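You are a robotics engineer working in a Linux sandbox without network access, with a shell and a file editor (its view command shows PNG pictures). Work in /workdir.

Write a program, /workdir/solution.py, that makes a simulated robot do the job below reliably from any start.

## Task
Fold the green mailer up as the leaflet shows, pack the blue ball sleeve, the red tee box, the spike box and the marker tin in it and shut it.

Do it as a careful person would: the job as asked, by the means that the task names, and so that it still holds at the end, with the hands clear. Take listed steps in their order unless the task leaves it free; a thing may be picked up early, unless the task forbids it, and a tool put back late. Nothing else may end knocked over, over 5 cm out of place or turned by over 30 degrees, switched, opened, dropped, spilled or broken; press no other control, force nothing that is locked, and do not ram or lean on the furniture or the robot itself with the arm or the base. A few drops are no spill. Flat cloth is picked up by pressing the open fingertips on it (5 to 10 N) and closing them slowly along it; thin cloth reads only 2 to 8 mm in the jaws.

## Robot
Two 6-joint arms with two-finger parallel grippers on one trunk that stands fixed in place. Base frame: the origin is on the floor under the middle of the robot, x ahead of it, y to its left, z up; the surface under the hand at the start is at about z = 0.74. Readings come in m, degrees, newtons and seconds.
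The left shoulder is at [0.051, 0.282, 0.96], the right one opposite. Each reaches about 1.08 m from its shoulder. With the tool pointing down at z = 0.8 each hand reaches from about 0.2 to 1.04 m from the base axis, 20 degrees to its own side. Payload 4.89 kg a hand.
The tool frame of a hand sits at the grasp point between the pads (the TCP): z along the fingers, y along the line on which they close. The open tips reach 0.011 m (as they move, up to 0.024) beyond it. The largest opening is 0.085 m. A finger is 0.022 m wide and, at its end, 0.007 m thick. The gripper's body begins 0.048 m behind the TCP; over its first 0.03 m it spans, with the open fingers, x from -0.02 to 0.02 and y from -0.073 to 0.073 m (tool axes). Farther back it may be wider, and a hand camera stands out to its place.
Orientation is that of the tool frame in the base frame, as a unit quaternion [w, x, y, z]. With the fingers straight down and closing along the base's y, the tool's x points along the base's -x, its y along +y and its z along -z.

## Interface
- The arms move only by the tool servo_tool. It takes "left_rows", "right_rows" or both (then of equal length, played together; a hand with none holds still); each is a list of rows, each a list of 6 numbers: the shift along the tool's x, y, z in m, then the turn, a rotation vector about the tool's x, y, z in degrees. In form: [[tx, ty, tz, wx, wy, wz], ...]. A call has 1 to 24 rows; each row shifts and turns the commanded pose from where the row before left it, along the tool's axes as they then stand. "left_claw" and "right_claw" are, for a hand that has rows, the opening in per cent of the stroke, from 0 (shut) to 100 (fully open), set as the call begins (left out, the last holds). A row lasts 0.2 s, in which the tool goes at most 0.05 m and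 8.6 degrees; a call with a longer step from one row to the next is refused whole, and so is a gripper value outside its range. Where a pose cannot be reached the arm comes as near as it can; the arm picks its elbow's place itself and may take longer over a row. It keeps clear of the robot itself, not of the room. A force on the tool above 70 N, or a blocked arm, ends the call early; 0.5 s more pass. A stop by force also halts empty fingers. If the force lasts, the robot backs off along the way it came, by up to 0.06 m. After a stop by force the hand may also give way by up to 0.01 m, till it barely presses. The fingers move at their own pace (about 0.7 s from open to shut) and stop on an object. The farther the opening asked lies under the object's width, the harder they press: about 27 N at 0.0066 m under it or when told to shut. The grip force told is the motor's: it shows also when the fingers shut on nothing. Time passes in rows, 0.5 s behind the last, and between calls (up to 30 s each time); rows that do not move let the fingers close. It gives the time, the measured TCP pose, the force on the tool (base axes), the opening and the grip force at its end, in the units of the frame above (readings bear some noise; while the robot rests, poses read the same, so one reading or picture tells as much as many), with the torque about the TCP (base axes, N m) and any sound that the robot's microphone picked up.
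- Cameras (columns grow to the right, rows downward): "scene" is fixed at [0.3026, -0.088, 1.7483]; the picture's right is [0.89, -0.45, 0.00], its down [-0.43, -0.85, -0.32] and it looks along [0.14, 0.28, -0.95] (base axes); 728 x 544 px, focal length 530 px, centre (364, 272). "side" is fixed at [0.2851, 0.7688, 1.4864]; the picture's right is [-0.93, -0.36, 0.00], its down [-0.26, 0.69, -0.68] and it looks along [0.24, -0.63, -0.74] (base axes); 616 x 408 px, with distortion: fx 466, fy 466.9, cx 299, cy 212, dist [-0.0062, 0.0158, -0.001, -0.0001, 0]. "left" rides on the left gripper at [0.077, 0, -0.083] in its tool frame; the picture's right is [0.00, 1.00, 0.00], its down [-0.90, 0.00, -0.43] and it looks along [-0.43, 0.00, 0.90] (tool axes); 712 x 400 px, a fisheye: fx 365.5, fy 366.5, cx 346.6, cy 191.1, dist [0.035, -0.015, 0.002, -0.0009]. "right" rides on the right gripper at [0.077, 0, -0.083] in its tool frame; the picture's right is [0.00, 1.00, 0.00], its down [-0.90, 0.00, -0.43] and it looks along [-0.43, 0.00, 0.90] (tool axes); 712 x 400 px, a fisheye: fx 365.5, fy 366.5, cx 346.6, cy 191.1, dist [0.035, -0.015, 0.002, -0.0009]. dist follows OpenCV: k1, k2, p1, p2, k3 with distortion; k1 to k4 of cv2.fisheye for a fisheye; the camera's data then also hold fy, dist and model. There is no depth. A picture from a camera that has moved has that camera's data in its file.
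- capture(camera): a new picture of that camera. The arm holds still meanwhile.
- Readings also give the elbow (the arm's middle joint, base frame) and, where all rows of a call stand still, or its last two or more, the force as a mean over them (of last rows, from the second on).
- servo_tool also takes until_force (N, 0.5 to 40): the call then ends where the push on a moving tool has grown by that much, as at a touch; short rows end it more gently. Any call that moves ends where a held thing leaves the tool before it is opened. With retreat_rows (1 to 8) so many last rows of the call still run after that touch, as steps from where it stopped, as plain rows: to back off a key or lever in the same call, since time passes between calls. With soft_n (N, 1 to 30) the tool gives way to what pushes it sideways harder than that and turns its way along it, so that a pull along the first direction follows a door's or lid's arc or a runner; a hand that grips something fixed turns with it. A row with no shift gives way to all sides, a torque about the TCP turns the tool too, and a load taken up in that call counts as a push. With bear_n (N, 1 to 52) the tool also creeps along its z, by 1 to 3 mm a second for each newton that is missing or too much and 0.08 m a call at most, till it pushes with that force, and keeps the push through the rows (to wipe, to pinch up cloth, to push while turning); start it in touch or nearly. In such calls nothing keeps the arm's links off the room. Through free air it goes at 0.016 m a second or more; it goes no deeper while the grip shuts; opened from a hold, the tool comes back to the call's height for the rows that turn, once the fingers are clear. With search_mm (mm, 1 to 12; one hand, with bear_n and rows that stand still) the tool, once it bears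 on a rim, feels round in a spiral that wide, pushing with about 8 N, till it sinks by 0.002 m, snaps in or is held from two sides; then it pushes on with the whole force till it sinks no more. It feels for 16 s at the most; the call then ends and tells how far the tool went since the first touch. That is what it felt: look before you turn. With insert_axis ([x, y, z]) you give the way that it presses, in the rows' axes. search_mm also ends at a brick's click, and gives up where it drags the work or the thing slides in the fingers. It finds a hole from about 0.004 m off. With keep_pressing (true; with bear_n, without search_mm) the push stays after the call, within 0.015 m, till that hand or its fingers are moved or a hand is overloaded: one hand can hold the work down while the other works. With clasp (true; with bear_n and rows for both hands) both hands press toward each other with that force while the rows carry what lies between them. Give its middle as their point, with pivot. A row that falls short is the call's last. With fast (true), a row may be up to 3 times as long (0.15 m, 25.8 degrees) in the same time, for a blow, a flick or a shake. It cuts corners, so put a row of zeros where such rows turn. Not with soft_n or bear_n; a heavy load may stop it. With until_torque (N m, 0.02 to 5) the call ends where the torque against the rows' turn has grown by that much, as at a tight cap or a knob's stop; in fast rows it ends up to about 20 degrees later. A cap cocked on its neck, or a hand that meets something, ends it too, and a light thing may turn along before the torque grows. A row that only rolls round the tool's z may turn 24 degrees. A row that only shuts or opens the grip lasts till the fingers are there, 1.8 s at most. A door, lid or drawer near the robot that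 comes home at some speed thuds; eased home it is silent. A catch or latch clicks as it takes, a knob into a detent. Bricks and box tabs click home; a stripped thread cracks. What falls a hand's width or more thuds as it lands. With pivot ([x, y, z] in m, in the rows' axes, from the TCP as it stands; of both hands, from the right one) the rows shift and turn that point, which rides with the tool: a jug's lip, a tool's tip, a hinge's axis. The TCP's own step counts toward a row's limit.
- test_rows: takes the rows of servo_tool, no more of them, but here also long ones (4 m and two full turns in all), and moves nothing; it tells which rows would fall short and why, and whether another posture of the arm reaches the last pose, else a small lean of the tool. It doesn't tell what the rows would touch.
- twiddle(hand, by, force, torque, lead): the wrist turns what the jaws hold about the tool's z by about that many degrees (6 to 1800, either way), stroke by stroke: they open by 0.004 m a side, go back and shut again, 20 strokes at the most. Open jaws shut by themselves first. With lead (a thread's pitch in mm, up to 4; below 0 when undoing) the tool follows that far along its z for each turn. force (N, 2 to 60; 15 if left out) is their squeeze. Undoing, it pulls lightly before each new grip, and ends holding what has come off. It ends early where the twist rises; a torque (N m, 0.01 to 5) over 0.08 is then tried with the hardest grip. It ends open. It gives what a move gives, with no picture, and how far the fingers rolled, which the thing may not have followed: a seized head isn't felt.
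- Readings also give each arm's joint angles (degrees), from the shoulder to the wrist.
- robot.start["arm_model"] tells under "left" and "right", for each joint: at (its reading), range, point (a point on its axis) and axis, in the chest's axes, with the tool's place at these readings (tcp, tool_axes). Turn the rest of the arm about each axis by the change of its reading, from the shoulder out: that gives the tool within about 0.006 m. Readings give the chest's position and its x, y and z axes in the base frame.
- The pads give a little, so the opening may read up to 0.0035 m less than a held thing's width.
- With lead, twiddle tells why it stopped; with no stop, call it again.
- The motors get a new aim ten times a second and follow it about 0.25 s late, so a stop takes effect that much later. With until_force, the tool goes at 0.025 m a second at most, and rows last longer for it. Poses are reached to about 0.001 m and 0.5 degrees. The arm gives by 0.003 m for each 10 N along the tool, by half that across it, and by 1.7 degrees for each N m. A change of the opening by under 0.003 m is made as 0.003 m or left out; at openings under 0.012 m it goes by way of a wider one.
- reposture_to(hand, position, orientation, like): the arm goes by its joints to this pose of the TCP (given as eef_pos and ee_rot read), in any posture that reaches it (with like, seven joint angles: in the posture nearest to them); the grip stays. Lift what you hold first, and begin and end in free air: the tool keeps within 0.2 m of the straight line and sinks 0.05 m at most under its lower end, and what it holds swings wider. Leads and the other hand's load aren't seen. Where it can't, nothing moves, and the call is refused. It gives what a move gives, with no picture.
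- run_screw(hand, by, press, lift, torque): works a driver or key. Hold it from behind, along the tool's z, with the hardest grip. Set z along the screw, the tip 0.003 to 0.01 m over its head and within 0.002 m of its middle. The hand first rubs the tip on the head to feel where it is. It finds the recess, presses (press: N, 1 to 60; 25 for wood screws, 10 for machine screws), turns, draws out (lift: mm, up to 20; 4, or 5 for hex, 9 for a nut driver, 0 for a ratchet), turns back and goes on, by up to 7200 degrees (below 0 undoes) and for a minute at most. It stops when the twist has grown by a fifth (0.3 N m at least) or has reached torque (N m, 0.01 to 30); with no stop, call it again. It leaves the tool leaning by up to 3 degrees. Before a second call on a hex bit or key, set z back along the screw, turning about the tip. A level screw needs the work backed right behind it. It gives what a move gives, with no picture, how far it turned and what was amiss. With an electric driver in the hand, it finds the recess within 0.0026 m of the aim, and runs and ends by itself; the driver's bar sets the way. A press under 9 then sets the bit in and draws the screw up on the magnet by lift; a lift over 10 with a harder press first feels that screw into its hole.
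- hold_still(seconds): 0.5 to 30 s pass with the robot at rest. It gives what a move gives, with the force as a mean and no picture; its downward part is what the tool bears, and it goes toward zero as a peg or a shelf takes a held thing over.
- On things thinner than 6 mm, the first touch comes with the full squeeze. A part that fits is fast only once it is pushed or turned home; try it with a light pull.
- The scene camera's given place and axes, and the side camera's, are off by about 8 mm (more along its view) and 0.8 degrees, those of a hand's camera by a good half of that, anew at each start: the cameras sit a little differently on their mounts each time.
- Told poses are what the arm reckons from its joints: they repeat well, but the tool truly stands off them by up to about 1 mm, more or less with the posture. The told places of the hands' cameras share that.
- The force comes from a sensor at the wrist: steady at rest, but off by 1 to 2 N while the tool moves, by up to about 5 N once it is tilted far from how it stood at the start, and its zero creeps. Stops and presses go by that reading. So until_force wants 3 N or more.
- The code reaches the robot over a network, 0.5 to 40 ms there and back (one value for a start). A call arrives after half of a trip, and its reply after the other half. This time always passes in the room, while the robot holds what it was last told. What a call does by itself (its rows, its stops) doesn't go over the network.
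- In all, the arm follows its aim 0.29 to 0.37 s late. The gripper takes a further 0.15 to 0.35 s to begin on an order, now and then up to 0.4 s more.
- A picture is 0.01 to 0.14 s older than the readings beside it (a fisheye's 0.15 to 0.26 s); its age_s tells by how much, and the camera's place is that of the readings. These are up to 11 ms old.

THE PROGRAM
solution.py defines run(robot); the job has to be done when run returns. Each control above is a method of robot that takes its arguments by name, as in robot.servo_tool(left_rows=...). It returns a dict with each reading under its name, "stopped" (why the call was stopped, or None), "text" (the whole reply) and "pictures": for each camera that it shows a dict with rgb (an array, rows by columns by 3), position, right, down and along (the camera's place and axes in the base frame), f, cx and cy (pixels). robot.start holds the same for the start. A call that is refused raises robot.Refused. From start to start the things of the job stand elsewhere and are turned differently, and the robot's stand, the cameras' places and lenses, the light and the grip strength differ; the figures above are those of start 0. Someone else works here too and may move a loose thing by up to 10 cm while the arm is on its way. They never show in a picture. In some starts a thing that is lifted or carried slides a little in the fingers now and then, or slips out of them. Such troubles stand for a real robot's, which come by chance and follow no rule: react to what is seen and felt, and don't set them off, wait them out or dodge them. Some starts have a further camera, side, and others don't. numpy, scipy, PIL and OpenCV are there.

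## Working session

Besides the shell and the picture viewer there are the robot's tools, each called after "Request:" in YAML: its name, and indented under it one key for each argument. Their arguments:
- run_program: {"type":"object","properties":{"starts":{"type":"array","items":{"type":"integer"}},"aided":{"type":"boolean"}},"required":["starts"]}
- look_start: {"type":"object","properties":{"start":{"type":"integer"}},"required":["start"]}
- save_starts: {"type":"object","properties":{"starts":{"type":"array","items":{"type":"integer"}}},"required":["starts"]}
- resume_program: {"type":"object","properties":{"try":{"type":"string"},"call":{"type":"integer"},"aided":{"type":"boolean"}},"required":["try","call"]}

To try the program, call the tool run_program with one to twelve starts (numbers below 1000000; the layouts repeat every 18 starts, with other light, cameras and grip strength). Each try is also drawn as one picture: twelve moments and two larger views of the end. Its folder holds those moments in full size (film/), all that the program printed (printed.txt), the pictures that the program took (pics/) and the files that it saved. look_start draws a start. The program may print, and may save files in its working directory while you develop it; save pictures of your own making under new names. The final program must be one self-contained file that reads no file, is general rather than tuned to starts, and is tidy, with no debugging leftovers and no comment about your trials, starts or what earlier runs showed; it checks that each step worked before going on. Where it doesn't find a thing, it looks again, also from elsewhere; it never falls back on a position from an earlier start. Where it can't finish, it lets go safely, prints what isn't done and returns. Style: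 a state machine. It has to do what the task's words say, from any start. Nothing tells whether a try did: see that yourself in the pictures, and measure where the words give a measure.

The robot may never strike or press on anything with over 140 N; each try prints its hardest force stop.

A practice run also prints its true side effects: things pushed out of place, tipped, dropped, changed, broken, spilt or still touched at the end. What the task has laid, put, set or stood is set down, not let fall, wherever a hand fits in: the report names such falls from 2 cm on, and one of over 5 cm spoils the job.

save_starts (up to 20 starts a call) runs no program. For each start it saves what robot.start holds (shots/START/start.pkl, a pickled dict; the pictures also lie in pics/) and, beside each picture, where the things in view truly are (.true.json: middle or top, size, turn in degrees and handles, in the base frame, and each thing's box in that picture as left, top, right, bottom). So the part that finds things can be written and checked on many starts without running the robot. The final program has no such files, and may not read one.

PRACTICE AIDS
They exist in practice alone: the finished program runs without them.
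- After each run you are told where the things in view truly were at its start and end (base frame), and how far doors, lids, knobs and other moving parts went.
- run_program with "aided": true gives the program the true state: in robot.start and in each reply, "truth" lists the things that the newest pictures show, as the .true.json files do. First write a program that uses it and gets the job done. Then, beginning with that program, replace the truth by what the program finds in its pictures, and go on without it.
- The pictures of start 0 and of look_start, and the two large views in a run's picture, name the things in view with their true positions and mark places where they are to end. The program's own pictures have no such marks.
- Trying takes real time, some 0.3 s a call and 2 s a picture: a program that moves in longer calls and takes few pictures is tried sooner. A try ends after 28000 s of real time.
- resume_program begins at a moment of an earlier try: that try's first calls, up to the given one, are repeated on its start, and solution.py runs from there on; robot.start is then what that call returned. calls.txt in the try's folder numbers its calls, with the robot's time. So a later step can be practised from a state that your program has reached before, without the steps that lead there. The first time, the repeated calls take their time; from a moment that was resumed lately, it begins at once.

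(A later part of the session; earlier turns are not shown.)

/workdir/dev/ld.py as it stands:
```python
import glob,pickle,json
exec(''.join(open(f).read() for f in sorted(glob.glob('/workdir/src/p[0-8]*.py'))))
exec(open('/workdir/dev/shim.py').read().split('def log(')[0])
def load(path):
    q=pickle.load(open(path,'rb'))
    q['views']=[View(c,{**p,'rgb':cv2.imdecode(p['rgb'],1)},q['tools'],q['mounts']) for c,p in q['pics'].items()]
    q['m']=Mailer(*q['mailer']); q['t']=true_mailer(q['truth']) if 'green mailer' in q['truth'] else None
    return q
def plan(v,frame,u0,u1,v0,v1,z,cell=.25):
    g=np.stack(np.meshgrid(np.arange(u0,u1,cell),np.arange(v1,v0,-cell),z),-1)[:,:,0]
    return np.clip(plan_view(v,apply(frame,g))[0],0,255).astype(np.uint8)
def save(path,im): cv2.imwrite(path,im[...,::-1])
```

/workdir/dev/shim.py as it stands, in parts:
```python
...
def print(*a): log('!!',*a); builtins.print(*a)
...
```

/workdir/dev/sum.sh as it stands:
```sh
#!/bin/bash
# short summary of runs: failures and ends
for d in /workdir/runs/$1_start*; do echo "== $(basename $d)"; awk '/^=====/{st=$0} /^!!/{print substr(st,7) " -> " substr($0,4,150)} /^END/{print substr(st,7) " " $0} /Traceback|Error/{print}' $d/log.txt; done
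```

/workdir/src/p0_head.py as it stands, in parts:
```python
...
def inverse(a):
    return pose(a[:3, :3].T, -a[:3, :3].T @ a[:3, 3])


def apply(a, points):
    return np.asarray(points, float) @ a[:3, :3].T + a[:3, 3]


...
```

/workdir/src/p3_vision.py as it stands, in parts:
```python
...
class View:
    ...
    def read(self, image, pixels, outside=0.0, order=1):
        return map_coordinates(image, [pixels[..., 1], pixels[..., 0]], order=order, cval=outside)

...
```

```bash
cd /workdir; dev/sum.sh 061; awk '/===== ball sleeve/{p=1} p' runs/061_start108/log.txt | cut -c1-230 | head -90
```

```text
== 061_start108
crease the back #27 t29 -> crease the back: the edge slips off the fingers
push the sleeve back #344 t538 -> push the sleeve back: there is no room for the fingers beside a prize
RECOVER push the sleeve back -> while recovering: the mailer has been moved
place the tray #357 t554 -> place the tray: a pose is out of reach
place the tray #370 t565 END t565
== 061_start109
lift the right wall #160 t273 -> lift the right wall: the edge slips off the fingers
seat the lid #464 t726 -> The mailer is folded, packed and shut.
seat the lid #464 t726 END t740
== 061_start110
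crease the back #27 t29 -> crease the back: the edge slips off the fingers
crease the back #57 t69 -> crease the back: the edge slips off the fingers
seat the lid #499 t783 -> The mailer is folded, packed and shut.
seat the lid #499 t783 END t797
== 061_start111
lift the left wall #233 t376 -> lift the left wall: the fingers find no edge
ball sleeve #331 t519 -> ball sleeve: the grip slipped
seat the lid #492 t760 -> The mailer is folded, packed and shut.
seat the lid #492 t760 END t774
== 061_start112
latch the left wall #293 t444 -> latch the left wall: it did not hold
latch the left wall #332 t493 -> latch the left wall: it did not hold
latch the left wall #367 t543 -> latch the left wall: it did not hold
place the tray #405 t596 END t596
== 061_start113
seat the lid #415 t665 -> The mailer is folded, packed and shut.
seat the lid #415 t665 END t679
== 061_start115
lift the left wall #218 t357 -> lift the left wall: the edge slips off the fingers
spike box #342 t540 -> spike box: the fingers land on the spike box
seat the lid #479 t741 -> The mailer is folded, packed and shut.
seat the lid #479 t741 END t755
== 061_start116
crease the back #27 t29 -> crease the back: the edge slips off the fingers
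crease the back #57 t69 -> crease the back: the edge slips off the fingers
raise the front wall #126 t172 -> raise the front wall: stopped in row 2 (right hand): the force on the tool passed its limit at 70 N (the readings are from after the stop); the comman
raise the back wall #142 t197 END t197
== 061_start117
crease the back #27 t31 -> crease the back: the edge slips off the fingers
place the tray #139 t204 -> place the tray: a pose is out of reach
lift the left wall #294 t465 -> lift the left wall: the edge slips off the fingers
place the tray #323 t502 END t502
== 061_start118
raise the front wall #63 t88 -> raise the front wall: stopped in row 2 (right hand): the force on the tool passed its limit at 70 N (the readings are from after the stop); the comman
raise the front wall #123 t207 -> raise the front wall: the mailer has been moved
raise the front wall #175 t287 -> raise the front wall: the mailer has been moved
place the tray #201 t319 END t319
===== ball sleeve #328 t514
#329 t516 pick R(206.5 -12.5 179.6) F(-0.5 0.9 0.5) w84.8 | 0 1 1 y0 t0
#330 t518 pick R(195.0 207.6 121.5) F(-0.3 0.1 -0.3) w64.0 | 0 1 1 y0 t0
#334 t520 pick R(194.0 207.8 83.4) F(0.5 0.8 0.0) w64.0 | 0 1 1 y0 t0
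#335 t523 pick R(193.4 208.2 44.0) F(-0.1 0.5 0.1) w64.0 | 0 1 1 y0 t0
#336 t525 grip R(193.5 208.3 40.3) F(0.1 0.2 -0.1) w45.2 | 0 1 1 y0 t0
#337 t526 pick R(193.6 208.3 117.6) F(-0.2 0.1 -1.6) w45.2 | 0 1 1 y0 t0
   PICKED ball sleeve (193.8 207.7 0.0) -62 9
   TRUE ball sleeve (193.2 208.5 109.0) yaw -62 tilt 0
#338 t530 put R(0.2 -3.9 108.8) F(-0.4 -0.0 -1.3) w45.2 li=-22 | -126 -106 1 y-51 t0
#339 t534 put R(-0.4 0.5 31.4) F(-0.1 -0.1 0.0) w45.2 | -126 -106 1 y-51 t0 stopped in row 9 (right hand): the force on the tool changed by as much as was asked; the commanded pose now lies on the row's line, as far along as the t
#340 t536 release R(-0.4 0.5 32.7) F(-0.1 0.0 -0.4) w52.4 | -126 -106 1 y-51 t0
#341 t537 put R(-0.0 -22.0 111.1) F(-0.0 0.9 -0.4) w52.4 | -126 -106 1 y-51 t0
   PUT ball sleeve (-0.8 -0.0 23.0) yaw 0 tilt 0
===== push the sleeve back #344 t538
#345 t541 nudge R(-0.1 -38.9 74.6) F(0.0 0.5 0.0) w0.0 ba=91 li=-20 | -135 -109 1 y-50 t0
#346 t543 nudge R(-0.6 -39.3 59.8) F(-0.5 0.7 -0.4) w0.0 li=-26 | -142 -109 1 y-50 t0 stopped in row 3 (right hand): the force on the tool changed by as much as was asked; the commanded pose now lies on the row's line, as far alon
!! push the sleeve back: there is no room for the fingers beside a prize
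===== RECOVER push the sleeve back
#347 t544 as_far_as_possible L(205.2 -15.2 179.4) F(-1.4 -1.0 -0.4) w84.8 | -142 -109 1 y-50 t0
#348 t545 as_far_as_possible R(0.7 -41.7 105.2) F(-0.7 0.7 -0.3) w0.0 li=-23 | -143 -110 1 y-50 t0
#349 t546 as_far_as_possible R(-0.7 -42.4 280.5) F(-0.4 0.4 -0.3) w0.0 | -143 -110 1 y-50 t0
#350 t548 as_far_as_possible R(205.2 -43.0 280.1) F(-0.2 0.6 -0.2) w0.0 | -143 -110 1 y-50 t0
#351 t551 as_far_as_possible R(205.1 -16.4 181.7) F(-0.6 0.3 1.1) w85.2 | -143 -110 1 y-50 t0
#352 t552 as_far_as_possible L(204.9 -15.3 179.7) F(-0.9 -1.1 0.3) w84.8 | -143 -110 1 y-50 t0
#353 t552 as_far_as_possible R(205.2 -16.5 181.9) F(-0.5 0.2 1.0) w85.2 | -143 -110 1 y-50 t0
   LOOK v29 err (-0.1 -1.0 0.8) seen 0.92 li=-16/-23 Lbaea=100/90 Lri=91/85 Lin=100/95 Rbaea=104/90 Rfrea=106/90
!! while recovering: the mailer has been moved
===== place the tray #357 t554
#358 t557 leave L(111.7 16.7 179.7) F(-1.1 -0.1 0.5) w84.8 R(160.2 323.7 181.9) F(-0.4 -0.2 1.1) w85.2 | 0 1 1 y-1 t0
#359 t558 leave L(169.6 -2.9 180.5) F(-1.8 -0.9 0.7) w84.8 R(186.1 126.3 180.3) F(-0.5 0.2 0.9) w85.2 | 0 1 1 y-1 t0 right hand out of reach, approached as far as the arm can: row 5 (row 5: the arm would meet the other arm; short 
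!! place the tray: a pose is out of reach
===== RECOVER place the tray
#360 t559 as_far_as_possible L(188.1 -8.8 219.9) F(-2.5 -0.3 -0.2) w84.8 | 0 1 1 y-1 t0
#361 t560 as_far_as_possible L(187.9 -8.6 220.1) F(-2.5 -0.5 -0.1) w84.8 | 0 1 1 y-1 t0
#362 t561 as_far_as_possible L(203.8 -8.5 220.3) F(-2.0 -0.8 0.0) w84.8 | 0 1 1 y-1 t0
#363 t562 as_far_as_possible L(203.7 -8.8 220.2) F(-2.0 -1.0 0.0) w84.8 | 0 1 1 y-1 t0 left hand out of reach, approached as far as the arm can: row 1 (row 1: the arm would meet the other arm; short by 0.014 m and 6.0 degrees)
#364 t563 as_far_as_possible R(185.8 126.2 180.2) F(-0.6 0.2 1.1) w85.2 | 0 1 1 y-1 t0 right hand out of reach, approached as far as the arm can: row 1 (row 1: the arm would meet the other arm; short by 0.048 m and 7.0 degrees)
#365 t564 as_far_as_possible L(203.7 -8.8 220.2) F(-2.0 -0.8 0.2) w84.8 | 0 1 1 y-1 t0 left hand out of reach, approached as far as the arm can: row 1 (row 1: the arm would meet the other arm; short by 0.014 m and 6.0 degrees)
#366 t564 as_far_as_possible R(185.9 126.2 180.2) F(-0.4 0.3 0.8) w85.2 | 0 1 1 y-1 t0 right hand out of reach, approached as far as the arm can: row 1 (row 1: the arm would meet the other arm; short by 0.048 m and 7.0 degrees)
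   LOOK v30 err (0.1 -0.9 -0.1) seen 0.94 li=-16/-23 Lbaea=100/90 Lri=91/85 Lin=100/95 Rbaea=104/90 Rfrea=106/90
===== place the tray #370 t565
END t565
```

```bash
cd /workdir; awk '/===== spike box/{p=1} p' runs/061_start115/log.txt | cut -c1-200 | head -32; echo; awk '/===== ball sleeve/{p=1} p' runs/061_start111/log.txt | cut -c1-260 | head -40; echo; awk '/===== lift the left wall/{p=1} p' runs/061_start111/log.txt | cut -c1-160 | head -16
```

```text
===== spike box #342 t540
#343 t542 pick R(200.3 -19.7 117.9) F(0.1 0.4 0.6) w0.0 | -1 2 1 y-0 t0
#344 t545 pick R(512.8 58.1 121.2) F(-0.1 -0.3 0.6) w74.4 | -1 2 1 y-0 t0
#348 t548 pick R(515.5 54.0 64.7) F(1.3 0.3 0.5) w74.4 | -1 2 1 y-0 t0
#349 t550 pick R(515.4 54.6 35.2) F(0.5 -0.2 0.9) w74.4 | -1 2 1 y-0 t0 stopped in row 4 (right hand): the force on the tool changed by as much as was asked; the commanded pose now lies on the row's l
!! spike box: the fingers land on the spike box
===== RECOVER spike box
#350 t551 as_far_as_possible L(204.7 -15.3 179.8) F(-0.7 -0.7 -0.1) w85.2 | -1 2 1 y-0 t0
#351 t552 as_far_as_possible R(515.6 54.3 79.7) F(1.0 -0.6 0.1) w74.4 | -1 2 1 y-0 t0
#352 t553 as_far_as_possible R(515.3 54.5 149.8) F(0.4 -0.2 -0.5) w74.4 | -1 2 1 y-0 t0
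#353 t554 as_far_as_possible R(515.3 54.3 149.7) F(0.4 0.0 -0.7) w74.4 | -1 2 1 y-0 t0
#354 t556 as_far_as_possible R(204.3 -15.8 179.7) F(0.7 -0.5 1.8) w85.2 | -1 2 1 y-0 t0
#355 t557 as_far_as_possible L(204.6 -15.3 179.7) F(-1.2 -0.7 0.1) w85.2 | -1 2 1 y-0 t0
#356 t558 as_far_as_possible R(204.4 -15.4 179.7) F(1.3 -1.0 1.4) w85.2 | -1 2 1 y-0 t0
   LOOK v31 err (0.6 -0.8 0.0) seen 0.87 tu=59/52 Lbaea=100/90 Lfrea=97/90 Lri=92/83 Rbaea=96/90
===== place the tray #360 t558
===== spike box #360 t558
#361 t561 pick R(204.4 -16.7 179.6) F(1.1 -1.2 1.5) w85.2 | -1 1 1 y-0 t0
#362 t563 pick R(514.3 52.5 122.9) F(0.2 0.2 -0.1) w74.4 | -1 1 1 y-0 t0
#366 t566 pick R(483.7 59.7 122.2) F(1.0 -0.4 0.2) w74.4 | -1 1 1 y-0 t0
#370 t568 pick R(484.1 59.8 64.2) F(0.7 0.1 0.8) w74.4 | -1 1 1 y-0 t0
#371 t570 pick R(484.1 59.9 25.4) F(1.0 -0.3 0.3) w74.4 | -1 1 1 y-0 t0
#372 t572 grip R(484.1 59.7 20.4) F(0.9 0.1 0.2) w56.0 | -1 1 1 y-0 t0
#373 t574 pick R(484.5 59.2 117.4) F(0.8 -0.2 -0.7) w56.0 | -1 1 1 y-0 t0
   PICKED spike box (484.6 60.0 0.0) -72 9
   TRUE spike box (484.0 58.8 119.0) yaw -72 tilt 0
#374 t578 put R(-15.2 -18.1 88.7) F(0.7 -0.2 0.3) w56.0 | -1 1 1 y-0 t0
#375 t582 put R(-14.7 -17.7 14.7) F(1.2 0.4 2.4) w56.0 | -1 1 1 y-0 t0 stopped in row 9 (right hand): the force on the tool changed by as much as was asked; the commanded pose now lies on the row's li
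#376 t584 release R(-14.7 -17.7 16.1) F(1.0 0.4 0.8) w62.0 | -1 1 1 y-0 t0
#377 t586 put R(-13.5 -22.8 111.5) F(0.2 -0.6 -0.4) w62.0 | -1 1 1 y-0 t0
   PUT spike box (-14.8 -17.2 16.0) yaw 0 tilt 0
===== push the spike box aside #380 t586

===== ball sleeve #331 t519
#332 t520 pick R(205.5 -15.1 178.9) F(-0.8 -0.4 -0.2) w84.8 | -0 -1 1 y-0 t0
#333 t522 pick R(268.6 244.3 120.3) F(-0.6 -1.3 0.8) w64.1 | -0 -1 1 y-0 t0
#337 t524 pick R(267.4 244.7 81.6) F(0.2 -0.7 0.5) w64.1 | -0 -1 1 y-0 t0
#338 t526 pick R(267.3 244.8 42.3) F(-0.2 -0.5 0.5) w64.1 | -0 -1 1 y-0 t0
#339 t529 grip R(267.3 244.8 38.6) F(0.0 -0.2 1.2) w45.5 | -0 -1 1 y-0 t0
#340 t530 pick R(268.1 244.6 115.1) F(-0.3 -0.5 -0.2) w38.0 | -0 -1 1 y-0 t0 stopped in row 3 (right hand): the held thing left the tool; the commanded pose is now the measured one
!! ball sleeve: the grip slipped
===== RECOVER ball sleeve
#341 t534 let_go R(267.8 245.6 149.2) F(-0.2 -0.7 -0.2) w38.0 | -0 -1 1 y-0 t0
#342 t538 let_go R(267.2 246.0 54.9) F(0.1 -1.4 2.7) w38.0 | -0 -1 1 y-0 t0 stopped in row 11 (right hand): the force on the tool changed by as much as was asked; the commanded pose now lies on the row's line, as far along as the tool got
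#343 t539 as_far_as_possible L(205.0 -15.2 180.0) F(-1.6 -0.5 1.1) w85.1 | -0 -1 1 y-0 t0
#344 t541 release R(267.8 245.2 58.7) F(-0.2 -1.4 1.4) w59.9 | -0 -1 1 y-0 t0
#345 t542 as_far_as_possible R(268.1 245.3 103.8) F(-0.7 -0.4 0.1) w59.9 | -0 -1 1 y-0 t0
#346 t543 as_far_as_possible R(267.9 244.9 150.4) F(-0.3 -0.8 0.5) w59.9 | -0 -1 1 y-0 t0
#347 t544 as_far_as_possible R(267.9 245.3 150.2) F(-1.0 -0.7 0.3) w59.9 | -0 -1 1 y-0 t0
#348 t546 as_far_as_possible R(205.5 -16.4 178.4) F(-0.5 -1.5 0.6) w84.8 | -0 -1 1 y-0 t0
#349 t547 as_far_as_possible L(205.0 -15.2 180.0) F(-1.2 0.1 1.1) w85.1 | -0 -1 1 y-0 t0
#350 t547 as_far_as_possible R(205.5 -16.2 178.2) F(-0.3 -1.2 0.1) w84.8 | -0 -1 1 y-0 t0
   LOOK v29 err (0.2 0.4 -0.0) seen 0.86 fr=95/89 li=-20/-25 Lbaea=100/90 Lri=88/81 Rbaea=113/90 Rfrea=98/90 Rin=99/94
===== place the tray #354 t548
===== ball sleeve #354 t548
#355 t552 pick R(205.6 -16.3 178.3) F(-0.7 -1.3 0.2) w84.8 | -0 -1 1 y-0 t0
#356 t554 pick R(268.4 245.8 121.9) F(-0.9 -0.7 0.5) w64.1 | -0 -1 1 y-0 t0
#360 t556 pick R(272.2 240.1 83.7) F(-0.6 -0.7 0.9) w64.1 | -0 -1 1 y-0 t0
#361 t558 pick R(272.2 240.2 43.6) F(-1.0 -0.6 0.8) w64.1 | -0 -1 1 y-0 t0
#362 t560 grip R(272.1 240.1 39.8) F(-0.9 -0.7 0.8) w45.5 | -0 -1 1 y-0 t0
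#363 t562 pick R(272.3 239.9 117.7) F(0.5 -0.2 -1.5) w45.5 | -0 -1 1 y-0 t0
   PICKED ball sleeve (272.4 240.7 0.0) 41 9
   TRUE ball sleeve (273.3 241.3 110.0) yaw 40 tilt 0
#364 t565 put R(-0.2 -4.4 108.4) F(-0.1 -0.6 -1.0) w45.5 | -0 -1 1 y-0 t0
#365 t569 put R(-0.1 -0.4 37.9) F(-0.4 -0.1 -1.4) w45.5 | -0 -1 1 y-0 t0 stopped in row 9 (right hand): the force on the tool changed by as much as was asked; the commanded pose now lies on the row's line, as far along as the tool got
#366 t571 release R(-0.1 -0.4 39.2) F(-0.3 -0.4 0.1) w52.0 | -0 -1 1 y-0 t0
#367 t572 put R(0.4 -22.0 111.3) F(-0.6 -0.2 0.0) w52.0 | -0 -1 1 y-0 t0
   PUT ball sleeve (1.3 0.3 26.0) yaw 0 tilt 0
===== push the sleeve back #370 t573
#371 t576 nudge R(0.5 -39.1 74.8) F(-0.1 0.1 0.6) w0.0 | -0 -1 1 y-0 t0
#372 t578 nudge R(0.0 -39.1 33.7) F(-0.4 -0.5 0.4) w0.0 | -0 -1 1 y-0 t0
#373 t580 nudge R(0.3 -0.6 33.9) F(0.1 -1.0 0.5) w0.0 | -1 1 1 y-0 t0
#374 t582 nudge R(0.2 -19.9 109.4) F(-0.3 -0.3 0.3) w0.0 | -1 1 1 y-0 t0

===== lift the left wall #233 t376
#234 t381 grip_wall R(97.1 -1.3 35.3) F(-0.7 0.4 0.6) w32.0 | 0 -1 1 y-0 t0
#235 t384 grip R(97.0 -1.3 34.4) F(-0.5 0.4 0.7) w9.5 | -1 -0 2 y-0 t0
#236 t385 lift_wall L(261.6 -0.2 125.2) F(-0.5 0.3 -0.2) w85.1 | -1 -0 2 y-0 t0
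   LOOK v21 err (-1.5 0.7 0.1) seen 0.80 Lbaea=99/90 Rbaea=113/90 Rfrea=98/90 Rin=99/94
#241 t388 nick L(261.6 -0.1 6.4) F(0.3 0.1 0.2) w58.0 | 1 -0 2 y1 t0
#242 t389 nick L(250.7 0.3 3.6) F(0.6 0.7 -0.1) w58.0 | 1 -0 2 y1 t0
#243 t390 nick L(248.5 -0.3 4.0) F(0.3 0.6 -0.2) w58.0 | 1 -0 2 y1 t0
#244 t391 nick L(245.2 -0.0 3.8) F(0.7 0.3 0.2) w58.0 | 1 -0 2 y1 t0
#245 t392 nick L(243.8 -0.1 4.0) F(0.2 0.5 0.0) w58.0 | 1 -0 2 y1 t0
#246 t393 nick L(241.0 0.4 3.9) F(0.4 0.3 -0.3) w58.0 | 1 -0 2 y1 t0
#247 t393 nick L(238.9 0.1 3.9) F(0.4 0.3 0.1) w58.0 | 1 -0 2 y1 t0
!! lift the left wall: the fingers find no edge
===== RECOVER lift the left wall
#248 t394 as_far_as_possible L(236.4 -0.1 48.3) F(0.3 0.5 -0.4) w58.0 | 1 -0 2 y1 t0
#249 t396 as_far_as_possible L(236.1 -0.3 150.6) F(0.2 0.5 -0.6) w58.0 | 1 -0 2 y1 t0
```

```bash
cd /workdir; awk '/===== place the tray/{p=1} p' runs/061_start117/log.txt | cut -c1-330 | head -36; grep -h "CARRY\|mounts" runs/061_start117/log.txt | cut -c1-400; grep -h PICKED runs/061_start*/log.txt | awk '{print}' | tr '\n' ';' | cut -c1-1800
```

```text
===== place the tray #139 t204
#140 t209 leave L(193.8 3.1 88.0) F(-0.5 0.6 -0.4) w85.3 R(207.5 -15.9 179.2) F(-0.6 -0.5 0.4) w85.0 | -1 0 1 y0 t0
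#141 t211 leave L(205.9 -12.8 174.9) F(-0.2 1.1 -0.6) w85.3 R(205.5 -15.6 179.6) F(-0.6 -0.9 0.6) w85.0 Rbaea=-10 | -1 0 1 y0 t0 left hand out of reach, approached as far as the arm can: row 3 (row 3: joint 3 at its end (1 is at the shoulder); short by 0.006 m and 1.0 degrees)
!! place the tray: a pose is out of reach
===== RECOVER place the tray
#142 t212 as_far_as_possible L(203.6 -16.3 179.9) F(-0.3 0.7 -0.8) w85.3 | -1 0 1 y0 t0
#143 t213 as_far_as_possible R(204.3 -14.6 179.4) F(-0.1 -1.1 0.4) w85.0 | -1 0 1 y0 t0
#144 t214 as_far_as_possible L(203.7 -16.2 179.7) F(-0.4 0.8 -1.2) w85.3 | -1 0 1 y0 t0
#145 t214 as_far_as_possible R(204.4 -14.7 179.4) F(-0.2 -1.1 0.8) w85.0 | -1 0 1 y0 t0
   LOOK v13 err (2.0 -0.4 0.1) seen 0.95
===== place the tray #149 t215
#150 t219 leave L(204.3 -16.8 179.7) F(-0.2 0.6 -0.6) w85.3 R(203.8 -14.4 179.4) F(-0.1 -1.1 0.5) w85.0 | -2 0 1 y0 t0
#151 t220 leave L(203.3 -15.5 179.9) F(0.0 0.6 -0.9) w85.3 R(204.9 -14.1 179.6) F(0.0 -0.8 0.5) w85.0 | -2 0 1 y0 t0
#152 t223 slide L(24.3 -56.2 39.7) F(-0.6 0.4 0.2) w50.4 | -2 0 1 y0 t0
#153 t225 grip L(24.5 -56.4 36.0) F(-0.6 0.1 0.1) w2.9 ba=82 fr=90 | -3 1 2 y0 t0
   CARRY to 692 101 -92 far -1
#154 t228 carry L(23.8 -56.8 36.8) F(-0.4 -0.1 0.1) w2.9 R(205.6 -14.1 179.4) F(-1.0 -1.0 0.6) w85.0 ba=80 | -1 -0 2 y0 t0
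#155 t230 release L(23.8 -56.7 38.5) F(-0.5 0.0 0.0) w40.0 fr=87 | -1 -0 1 y0 t0
#156 t232 leave L(144.4 -77.0 117.9) F(-1.1 0.0 0.0) w40.0 | -1 -0 1 y0 t0
#157 t234 leave L(204.6 -14.9 181.3) F(-0.1 -0.1 -1.2) w85.3 | -1 -0 1 y0 t0
   LOOK v14 err (2.4 -1.1 0.1) seen 0.93
#162 t239 leave L(205.5 -13.4 181.2) F(-0.1 0.0 -0.9) w85.3 R(204.4 -13.3 179.7) F(-0.8 -0.8 0.5) w85.0 | -2 1 1 y0 t0
#163 t240 leave L(204.2 -15.3 181.2) F(-0.4 0.1 -0.9) w85.3 R(204.9 -14.2 179.7) F(-1.0 -0.7 0.5) w85.0 | -2 1 1 y0 t0
#164 t242 slide L(23.9 -56.7 39.8) F(-0.7 -0.1 -0.2) w50.4 | -2 1 1 y0 t0
#165 t245 grip L(23.8 -56.6 36.6) F(-0.8 0.3 0.2) w2.9 fr=90 li=-7 | -2 0 2 y0 t0
   CARRY to 682 87 -92 far -1
#166 t246 carry L(24.4 -57.0 36.8) F(-0.4 -0.5 -0.2) w2.9 R(204.6 -14.4 179.5) F(-0.8 -0.6 0.9) w85.0 ba=78 | -3 -1 2 y-0 t0
#167 t248 release L(24.4 -57.0 38.5) F(-0.4 -0.3 0.0) w40.0 fr=87 | -3 -1 1 y-0 t0
#168 t250 leave L(144.4 -77.2 118.2) F(-0.7 -0.5 0.1) w40.0 | -3 -1 1 y-0 t0
#169 t252 leave L(204.6 -15.2 180.8) F(-0.4 -0.1 -0.8) w85.3 | -3 -1 1 y-0 t0
   LOOK v15 err (2.0 -0.9 0.0) seen 0.95
===== fold the left back ear #173 t253
#174 t258 hold R(195.7 0.5 99.0) F(-0.6 -0.5 0.3) w85.0 | -2 1 1 y-0 t0
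#175 t259 press R(194.4 0.3 8.3) F(-0.5 -0.0 0.2) w85.0 | -2 1 1 y-0 t0
#176 t260 press R(194.4 0.6 4.2) F(-1.9 -2.9 17.5) w85.7 | -2 1 2 y-0 t0
#177 t261 press R(194.4 0.6 4.2) F(-1.9 -3.5 20.3) w85.7 | -2 1 2 y-0 t0
   mounts {'scene': '(1.8 -1.5 -8.8 0.2 0.2 0.2)', 'left': '(1.1 2.2 0.5 -0.3 0.7 -0.1)', 'right': '(0.9 -1.7 5.5 0.5 -0.4 -0.5)'} [('board', 488, -74, -54, 0.0), ('ball sleeve', 442, -12, 36, 9), ('spike box', 496, -160, 36, 9), ('marker tin', 571, -109, 0, 9), ('tee box', 489, -74, 36, 9)]
   CARRY to 723 181 -132 far 1
   CARRY to 692 101 -92 far -1
   CARRY to 682 87 -92 far -1
   PICKED ball sleeve (193.8 207.7 0.0) -62 9;   PICKED ball sleeve (375.6 116.2 0.0) 38 9;   PICKED spike box (313.0 264.9 0.0) 38 9;   PICKED marker tin (241.6 207.5 0.0) -58 9;   PICKED tee box (326.1 177.2 0.0) 38 9;   PICKED ball sleeve (395.5 116.6 0.0) 25 9;   PICKED spike box (417.0 -45.3 0.0) 23 9;   PICKED marker tin (500.3 -7.6 0.0) -79 9;   PICKED tee box (426.8 45.3 0.0) 25 9;   PICKED ball sleeve (272.4 240.7 0.0) 41 9;   PICKED spike box (335.9 97.3 0.0) 41 9;   PICKED marker tin (404.3 155.5 0.0) -57 9;   PICKED tee box (319.7 185.5 0.0) 41 9;   PICKED ball sleeve (501.0 33.7 0.0) 15 9;   PICKED spike box (504.1 195.9 0.0) 13 9;   PICKED marker tin (416.9 169.9 0.0) -73 9;   PICKED tee box (480.8 109.0 0.0) 15 9;   PICKED ball sleeve (351.5 43.8 0.0) -70 9;   PICKED spike box (484.6 60.0 0.0) -72 9;   PICKED marker tin (480.9 136.6 0.0) -72 9;   PICKED tee box (425.3 68.2 0.0) -70 9;
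```

```bash
cd /workdir; for s in 118 116 113; do awk '/===== raise the front wall/{p=1} p' runs/061_start$s/log.txt | cut -c1-200 | head -7; grep -B8 -m1 "===== raise the front wall" runs/061_start$s/log.txt | cut -c1-150 | head -8; echo; done; cat > /tmp/a.py <<'E'
exec(open('/workdir/dev/ld.py').read())
for n in (29,30,31,32):
    q=load('/workdir/runs/061_start115/d/%03d.pkl'%n); t=q['truth']['spike box']
    print(n,q['state'],q['call'],np.round(apply(inverse(q['m'].frame),np.array(t['centre'])*1000),1),t['yaw'])
E
python3 /tmp/a.py
```

```text
===== raise the front wall #63 t88
#64 t94 raise_front L(29.5 -30.2 38.9) F(-1.0 -4.2 2.0) w0.0 fr=135 | -2 2 1 y-2 t0 (r18)
#65 t95 raise_front L(30.4 -26.2 38.0) F(-1.0 -1.1 4.5) w0.0 | -2 7 1 y-4 t0 (r6) stopped in row 2 (right hand): the force on the tool passed its limit at 70 N (the readings are from after the stop); 
!! raise the front wall: stopped in row 2 (right hand): the force on the tool passed its limit at 70 N (the readings are from after the stop); the commanded pose is now the measured one
===== RECOVER raise the front wall
#66 t96 as_far_as_possible L(30.0 -27.1 80.7) F(-0.5 0.5 -0.2) w0.0 fr=72 | -4 11 1 y-6 t0 (r5)
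#67 t98 as_far_as_possible L(29.4 -26.3 281.3) F(-0.2 0.8 0.4) w0.0 | -4 11 1 y-6 t0 (r5)
#53 t78 press R(30.6 18.9 13.9) F(-0.5 -1.6 2.6) w0.0 | -2 2 1 y-1 t0 (l6)
#54 t79 press R(30.3 18.9 8.2) F(1.1 -2.8 9.4) w0.0 | -2 2 1 y-1 t0 (l5)
#55 t80 press R(30.3 19.0 8.0) F(1.9 -4.3 16.1) w0.0 | -2 2 1 y-1 t0 (l5)
#56 t81 press R(30.3 19.0 7.9) F(2.0 -4.6 17.7) w0.0 | -2 2 1 y-1 t0 (l5)
#57 t84 release L(26.1 -55.4 43.3) F(-0.6 0.4 0.0) w64.4 fr=61 | -2 2 1 y-1 t0 (r19)
#58 t85 leave L(25.7 -78.2 112.0) F(0.0 1.3 0.0) w64.4 fr=50 | -2 2 1 y-1 t0 (r18)
#59 t87 leave L(204.8 -15.2 180.9) F(0.3 2.0 0.6) w85.3 | -2 2 1 y-1 t0 (r19)
   LOOK v7 err (0.7 1.1 0.2) seen 0.91

===== raise the front wall #126 t172
#127 t178 raise_front L(30.3 -30.5 37.8) F(0.6 -5.3 1.8) w0.0 fr=136 Rou=0 | 1 1 1 y-1 t0 (r17)
#128 t179 raise_front L(30.4 -27.0 34.7) F(0.0 0.5 -0.3) w0.0 fr=140 Lfrea=-10 Rfrea=-10 | 0 7 1 y-3 t0 (r6) stopped in row 2 (right hand): the force on the tool passed its limit at 70 N (the readings
!! raise the front wall: stopped in row 2 (right hand): the force on the tool passed its limit at 70 N (the readings are from after the stop); the commanded pose is now the measured one
===== RECOVER raise the front wall
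#129 t180 as_far_as_possible L(30.6 -27.4 79.8) F(-0.1 0.3 -0.3) w0.0 fr=72 Lfrea=-1 Rfrea=-1 | -1 13 1 y-6 t0 (r3)
#130 t182 as_far_as_possible L(30.1 -26.2 279.7) F(0.3 0.5 -0.4) w0.0 | -1 13 1 y-6 t0 (r3)
#116 t161 press R(30.0 19.0 8.8) F(0.6 -0.8 7.6) w0.0 | -1 1 1 y1 t0
#117 t162 press R(29.9 19.1 8.6) F(2.9 -0.4 15.3) w0.0 | -1 1 1 y1 t0 (l3)
#118 t163 press R(29.9 19.1 8.6) F(2.7 -0.7 15.2) w0.0 | -1 1 1 y1 t0 (l3)
#119 t164 press R(29.9 19.1 8.5) F(3.1 -0.5 17.4) w0.0 | -1 1 1 y1 t0 (l3)
#120 t167 release L(24.5 -56.1 41.3) F(0.4 0.1 -0.2) w64.8 fr=61 | -1 1 1 y1 t0 (r18)
#121 t169 leave L(25.4 -77.9 111.8) F(0.1 0.1 -0.5) w64.8 fr=51 | -1 1 1 y1 t0 (r17)
#122 t171 leave L(205.7 -14.5 178.8) F(-0.4 0.3 -1.2) w85.1 | -1 1 1 y1 t0 (r18)
   LOOK v11 err (-1.4 -0.3 0.1) seen 0.96

===== raise the front wall #52 t71
#53 t78 raise_front L(30.0 -30.2 38.7) F(-0.1 -5.1 2.5) w0.0 fr=135 Rou=0 | -1 1 1 y-1 t0 (r16)
#54 t79 raise_front L(30.1 -19.6 30.6) F(-0.9 -7.8 17.3) w0.0 fr=146 Lfrea=-24 Rfrea=-24 | -0 5 1 y-2 t0 (r16)
#55 t81 raise_front R(195.7 -0.2 100.2) F(-0.1 -0.7 -0.6) w85.1 Lfrea=-28 Rfrea=-28 | -1 7 1 y-5 t0 (l11)
   LOOK v6 err (0.1 -0.1 0.1) seen 0.95
#60 t83 hold R(195.6 -0.5 100.6) F(-0.5 -0.6 -0.1) w85.1 | -0 0 1 y0 t0 (l11)
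#61 t85 press R(195.4 -0.7 8.9) F(-0.0 -0.5 0.1) w85.1 | -0 0 1 y0 t0 (l10)
#42 t60 press R(29.9 18.2 13.5) F(-0.8 -0.7 -0.1) w0.0 | -1 2 2 y-1 t0 (l7)
#43 t62 press R(29.9 18.0 8.2) F(0.2 -2.1 7.5) w0.0 | -1 2 1 y-1 t0 (l5)
#44 t63 press R(29.9 18.0 8.0) F(0.7 -2.5 14.1) w0.0 | -1 2 1 y-1 t0 (l5)
#45 t64 press R(29.9 18.0 8.0) F(1.0 -3.5 16.2) w0.0 | -1 2 1 y-1 t0 (l4)
#46 t66 release L(25.8 -56.2 42.8) F(0.2 -1.0 -0.1) w64.8 fr=61 | -1 2 1 y-1 t0 (r18)
#47 t69 leave L(25.1 -77.2 111.5) F(0.5 -0.2 -0.3) w64.3 fr=50 | -2 2 1 y-1 t0 (r18)
#48 t70 leave L(205.2 -14.7 179.4) F(-1.1 -0.4 -0.1) w85.1 | -2 2 1 y-1 t0 (r18)
   LOOK v5 err (-0.2 0.8 0.2) seen 0.92

29 push the sleeve back 342 [512.9  55.1  22. ] 3.0
30 spike box 347 [512.9  55.1  22. ] 3.0
31 spike box 360 [483.6  61.4  22. ] -1.0
32 spike box 365 [483.7  59.7  22. ] -1.0
```

```bash
cd /workdir; for d in runs/061_start* runs/060_start*; do awk -v d=$(basename $d) '/^=====/{st=$0; sub(/^===== /,"",st); sub(/ #.*/,"",st)} /^#/{ if (match($0,/\| [-0-9]+ [-0-9]+ [-0-9]+ y[-0-9]+/)) pos=substr($0,RSTART+2,RLENGTH-2)} /LOOK/{ if (st ~ /right wall|square/) printf "%s[%s | %s %s %s] ", substr(st,1,3), pos, $4,$5,$6} END{print d}' $d/log.txt; done | cut -c1-260; awk '/===== latch the left wall/{p=1} p' runs/061_start112/log.txt | cut -c1-170 | head -24
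```

```text
squ[1 4 1 y1 | (-0.4 -0.5 -0.3)] lif[1 1 1 y0 | (0.7 -0.7 0.0)] lif[-4 1 1 y0 | (0.5 -0.6 0.1)] cre[-1 1 1 y0 | (0.6 0.0 0.2)] lat[-0 0 1 y-0 | (-0.6 -0.9 -0.3)] 061_start108
squ[1 2 1 y1 | (-1.4 -0.6 -0.1)] lif[2 0 1 y0 | (-0.2 -0.8 -0.0)] REC[-2 0 2 y0 | (-1.3 -0.5 0.1)] lif[1 0 1 y0 | (1.0 -0.6 0.2)] lif[-3 1 1 y0 | (1.1 -0.5 0.2)] cre[-2 1 1 y0 | (1.3 -1.0 -0.0)] lat[-1 1 1 y-1 | (-1.2 -0.7 -0.1)] 061_start109
squ[-1 4 1 y1 | (0.3 -1.1 0.1)] lif[-0 1 1 y0 | (1.5 -1.0 -0.1)] lif[-3 2 1 y0 | (0.5 -0.9 0.1)] cre[-2 1 1 y-0 | (1.4 -1.1 0.1)] lat[-0 1 1 y-0 | (0.1 -1.4 0.0)] 061_start110
squ[-0 3 1 y0 | (-0.0 0.8 -0.1)] lif[-0 -1 1 y-0 | (1.4 0.5 0.1)] lif[-5 0 1 y0 | (1.3 0.9 0.1)] cre[-3 -0 1 y-1 | (1.6 1.6 0.3)] lat[-0 -2 1 y-1 | (-0.4 0.9 -0.1)] 061_start111
squ[-1 3 1 y1 | (1.1 0.9 -0.1)] lif[-1 -1 1 y-0 | (2.1 0.4 0.1)] lif[-5 -0 1 y-0 | (1.8 1.1 -0.1)] cre[-5 -0 1 y-0 | (2.1 -1.8 -0.7)] lat[-1 2 1 y0 | (0.9 1.1 -0.0)] 061_start112
squ[-0 2 1 y1 | (-0.5 0.2 0.1)] lif[0 -1 1 y-0 | (1.2 0.1 0.1)] lif[-4 1 1 y0 | (1.5 -0.1 0.2)] cre[-2 0 1 y-0 | (1.7 0.6 0.3)] lat[-0 -0 1 y-0 | (-0.6 0.2 -0.0)] 061_start113
squ[-0 3 1 y1 | (0.5 0.1 0.0)] lif[-0 -0 1 y0 | (2.1 0.2 -0.0)] lif[-4 1 1 y0 | (1.1 -0.4 0.1)] cre[-3 1 1 y0 | (1.3 -0.1 0.1)] lat[-0 0 1 y0 | (0.4 -0.2 -0.1)] 061_start115
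061_start116
squ[-2 4 1 y0 | (2.3 -1.3 0.1)] lif[-2 1 1 y-0 | (3.0 -0.7 -0.2)] lif[-4 2 1 y0 | (1.5 -0.5 -0.1)] cre[-2 1 1 y-0 | (3.0 0.7 0.3)] lat[-1 0 1 y-0 | (2.2 -1.3 0.1)] 061_start117
061_start118
060_start12
060_start17
060_start6
===== latch the left wall #293 t444
#294 t450 latch_wall L(147.2 0.5 74.2) F(1.9 1.8 -1.1) w64.8 | -4 -2 1 y-0 t0
#295 t453 latch_wall L(79.7 0.2 50.6) F(6.0 1.2 -1.7) w65.3 Lou=90 Lri=47 Lin=44 | -4 -1 2 y-0 t0 (r4)
#296 t454 latch_wall L(80.5 0.4 42.6) F(6.7 0.3 -0.6) w53.6 Lri=58 Lin=55 | -4 -1 2 y-0 t0 (r5)
#297 t456 latch_wall L(82.7 0.4 36.2) F(2.9 0.4 -0.1) w43.9 Lri=67 Lin=62 | -2 -2 2 y-0 t0 stopped in row 2 (left hand): the held thing left the tool; the commanded pose 
#298 t457 latch_wall R(94.0 -1.0 34.3) F(3.8 1.0 -0.1) w9.6 | -4 -1 2 y-0 t0 (l5)
#299 t458 latch_wall L(83.0 0.1 37.3) F(6.2 -0.1 -0.3) w44.9 | -3 -2 2 y-0 t0 (r5)
#300 t459 latch_wall L(85.6 0.2 31.2) F(2.4 -0.0 0.4) w37.9 Lri=72 Lin=69 | -3 -2 2 y-0 t0 stopped in row 2 (left hand): the held thing left the tool; the commanded pose 
#301 t460 latch_wall R(94.1 -0.9 34.3) F(2.0 0.5 -0.6) w9.6 | -3 -2 2 y-0 t0 (l3)
#302 t461 latch_wall L(85.1 0.1 30.5) F(4.8 -0.6 4.0) w38.4 | -2 -2 2 y-0 t0 (r3)
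#303 t462 latch_wall L(88.1 0.3 25.0) F(3.2 0.2 0.5) w31.9 Lri=77 Lin=75 | -2 -2 2 y-0 t0 stopped in row 1 (left hand): the held thing left the tool; the commanded pose i
#304 t463 latch_wall R(94.6 -0.9 34.1) F(2.8 0.6 0.6) w9.6 | -3 -2 2 y-0 t0 (l4)
#305 t464 latch_wall L(88.1 0.3 25.2) F(4.8 -1.3 2.5) w32.4 | -2 -2 2 y-0 t0 (r4)
#306 t466 latch_wall L(91.2 0.8 22.1) F(5.9 -1.0 4.8) w25.2 Lri=81 Lin=80 | -2 -2 2 y-0 t0 (r5)
#307 t467 latch_wall L(94.4 0.7 21.6) F(4.3 -0.4 6.8) w19.2 Lri=79 Lin=89 | -2 -2 2 y-0 t0 (r5)
#308 t468 latch_wall L(96.5 0.6 21.5) F(2.7 -0.8 8.5) w16.1 Lfrea=91 Lri=73 Lin=99 | -2 -2 2 y-0 t0 (r4)
#309 t469 latch_wall L(98.4 0.6 21.4) F(3.5 0.3 4.8) w12.0 Lri=69 Lin=108 | -2 -2 2 y-0 t0 (r4)
#310 t470 latch_wall L(98.9 0.6 21.3) F(6.0 -0.5 4.4) w9.6 Lin=111 | -2 -2 2 y-0 t0 (r6)
#311 t472 release L(97.5 -0.1 19.6) F(3.2 -0.0 2.8) w16.3 Lin=103 | -4 -1 2 y-0 t0
#312 t473 latch_wall L(97.3 -0.4 89.5) F(0.0 0.2 0.3) w15.6 Lri=45 Lin=60 Rri=83 Rin=98 | -4 -2 2 y-0 t0
#313 t474 press L(96.9 -0.6 74.6) F(1.2 0.6 0.7) w0.0 Lri=49 Lin=66 | -4 -1 2 y-0 t0
#314 t476 press L(97.0 -0.2 69.8) F(-1.4 -2.5 16.5) w0.0 Lin=69 | -4 -1 2 y-0 t0
#315 t476 leave L(97.4 -0.4 109.2) F(1.0 -0.2 -0.6) w0.0 Lri=45 Lin=60 | -4 -1 2 y-0 t0
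#316 t480 leave L(205.5 -15.7 179.5) F(1.6 0.7 -0.6) w85.2 | -4 -1 2 y-0 t0
```

```bash
cd /workdir; cat dev/walls.py | head -30; python3 dev/walls.py 061 | sort -k2,3 -s | grep latch | cut -c1-250; awk '/===== latch the left wall/{p=1} p' runs/061_start113/log.txt | cut -c1-150 | grep -v "R(9" | head -19
```

```text
import sys,re,glob
for d in sorted(glob.glob('/workdir/runs/%s_start*'%sys.argv[1])):
    cur={}; st=''; out=[]
    for l in open(d+'/log.txt'):
        if l.startswith('====='):
            if out: print(d[-3:],' '.join(out))
            st=l[6:]; out=[st.split(' #')[0].replace(' the','').replace(' wall','')] if re.match('(lift|crease|latch) the (left|right)',st) else []
            h='L' if 'left' in st else 'R'; mx=0
        if l.startswith('#'):
            for k,v in re.findall(r' (\w+)=(-?\d+)',l): cur[k]=int(v)
        if not out: continue
        S=lambda:'%d/%d/%d'%tuple(cur.get(h+k,0) for k in('ou','ri','in'))
        if l.startswith('#'): mx=max(mx,cur.get(h+'ri',0))
        if 'LOOK' in l: out+=['[%s'%S(),'mx%d'%mx,re.search(r'err \S+ \S+ \S+',l).group(0)[4:],*[x for x in l.split() if re.match(h+'(ou|ri|in)=',x)],']']
        if 'latch' in st:
            if re.search(r'w(9|8|10)\.\d',l) and ' latch_wall '+h in l: sq=S()+re.search(r'F\(.*?\)',l).group(0)
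            if ' release ' in l: out+=['sq',sq,'rel',S()]
            if 'click' in l: out.append('click@'+l.split()[2])
        if l.startswith('!!'): out.append('FAIL')
108 latch left click@latch_wall sq 88/80/99F(2.4 -0.3 0.5) rel 88/80/99 [88/84/95 mx97 (1.6 0.5 0.1) Lri=91/85 Lin=100/95 ]
109 latch left click@latch_wall sq 89/80/100F(0.4 -1.0 2.7) rel 89/80/100 [89/82/97 mx93 (1.0 -0.4 0.2) Lri=93/84 ]
110 latch left sq 90/70/110F(2.9 0.6 4.9) rel 90/70/107 click@press [90/82/98 mx88 (1.8 -0.8 0.4) Lri=91/82 ]
111 latch left sq 90/70/110F(0.8 -0.6 3.3) rel 90/73/106 click@press [90/81/98 mx90 (1.0 0.4 -0.1) Lri=88/81 ]
112 latch left sq 90/69/111F(6.0 -0.5 4.4) rel 90/69/103 [90/45/60 mx81 (5.0 0.6 -0.5) Lou=48/90 Lri=18/45 Lin=90/60 ] FAIL
112 latch left sq 89/71/109F(0.6 -0.6 3.4) rel 89/71/109 [87/46/54 mx84 (0.5 -0.6 -0.6) Lou=48/87 Lri=65/46 Lin=80/53 ] FAIL
112 latch left sq 90/70/110F(-1.0 0.5 0.0) rel 90/70/110 [56/46/65 mx70 (-4.7 0.9 -1.4) Lri=72/46 Lin=86/65 ] FAIL
113 latch left sq 89/72/109F(1.5 1.6 -0.2) rel 89/72/109 click@press [89/81/98 mx81 (-0.0 -0.8 -0.2) Lri=93/81 ]
115 latch left sq 88/73/108F(-1.3 -1.4 5.3) rel 88/73/108 click@press [88/82/98 mx89 (0.4 -1.4 -0.7) Lri=92/84 ]
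108 latch right click@latch_wall sq 90/80/100F(1.9 -0.4 -0.1) rel 90/80/100 [90/85/94 mx92 (-0.6 -0.9 -0.3) ]
109 latch right sq 90/74/105F(-1.2 0.3 -0.7) rel 90/74/105 click@press [90/81/99 mx89 (-1.2 -0.7 -0.1) ]
110 latch right sq 88/72/107F(-2.1 -0.1 5.3) rel 88/77/102 click@press [90/84/96 mx96 (0.1 -1.4 0.0) Rin=101/95 ]
111 latch right sq 89/70/109F(2.8 -0.9 5.2) rel 89/76/103 click@press [89/87/93 mx97 (-0.4 0.9 -0.1) Rin=99/93 ]
112 latch right sq 89/70/110F(-1.3 1.3 5.0) rel 89/74/105 click@press [89/86/94 mx90 (0.9 1.1 -0.0) Rin=99/94 ]
113 latch right sq 89/71/109F(-0.8 0.8 5.3) rel 89/75/104 click@press [89/81/98 mx93 (-0.6 0.2 -0.0) Rri=88/83 ]
115 latch right sq 90/71/108F(-0.0 -1.6 3.9) rel 90/73/106 click@press [90/81/98 mx90 (0.4 -0.2 -0.1) ]
117 latch right sq 90/75/105F(-1.0 -0.7 4.8) rel 90/75/103 click@press [90/82/98 mx94 (2.2 -1.3 0.1) ]
===== latch the left wall #240 t388
#241 t393 latch_wall L(147.9 1.3 74.5) F(-1.5 -0.7 0.3) w63.7 | 0 0 2 y0 t0
#242 t396 latch_wall L(80.5 1.1 51.0) F(0.9 -0.3 1.1) w64.0 Lou=82 Lri=47 Lin=53 | 1 1 2 y0 t0
#243 t398 latch_wall L(80.8 1.2 42.0) F(-0.3 0.2 1.1) w53.1 Lou=84 Lri=56 Lin=61 | 0 0 2 y0 t0
#244 t400 latch_wall L(82.3 1.2 36.1) F(-0.4 0.4 -0.3) w43.5 Lou=86 Lri=63 Lin=69 | 0 0 2 y0 t0
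#245 t402 latch_wall L(84.3 1.4 29.1) F(0.5 0.2 1.2) w38.1 Lri=68 Lin=75 | 0 0 2 y0 t0
#246 t403 latch_wall L(86.8 1.5 23.0) F(-0.3 -0.3 -0.1) w31.2 Lri=72 Lin=83 | 0 0 2 y0 t0
#247 t405 latch_wall L(90.0 1.6 20.1) F(-0.0 -0.4 -0.1) w24.3 Lou=89 Lri=75 Lin=88 | 0 0 2 y0 t0
#248 t407 latch_wall L(93.7 1.4 18.6) F(-0.9 -0.0 0.2) w17.3 Lin=96 | 0 0 2 y0 t0
#249 t408 latch_wall L(95.1 1.4 18.9) F(-2.7 -0.1 0.8) w14.7 Lri=72 Lin=102 | 0 0 1 y0 t0 (r3)
#250 t410 latch_wall L(97.7 1.8 18.1) F(0.5 0.0 0.0) w14.1 Lin=109 | 0 0 2 y0 t0 stopped in row 2 (left hand): the held thing left the tool; the comma
#252 t412 latch_wall L(96.9 0.1 19.1) F(0.3 1.9 -0.4) w10.4 | 0 -1 2 y0 t0
#253 t413 latch_wall L(97.1 0.3 18.9) F(1.5 1.6 -0.2) w9.6 | 0 -1 2 y0 t0
#254 t415 release L(97.1 0.3 18.9) F(0.1 0.6 -0.5) w15.7 | 0 0 2 y0 t0
#255 t416 latch_wall L(97.1 -0.2 90.5) F(0.2 0.0 -0.2) w15.7 | 0 0 2 y0 t0
#256 t417 press L(96.8 -0.1 74.2) F(0.3 0.1 -0.4) w0.0 | 0 0 1 y0 t0
#257 t418 press L(96.4 0.0 69.9) F(-0.6 -3.0 15.2) w0.0 Lri=81 Lin=98 | 0 0 2 y0 t0 heard: click, click
#258 t420 leave L(96.9 -0.3 109.9) F(0.8 0.1 -0.7) w0.0 | 0 0 2 y0 t0
#259 t423 leave L(204.8 -14.8 180.5) F(-1.0 -0.7 -0.4) w85.1 | 0 0 2 y0 t0
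```

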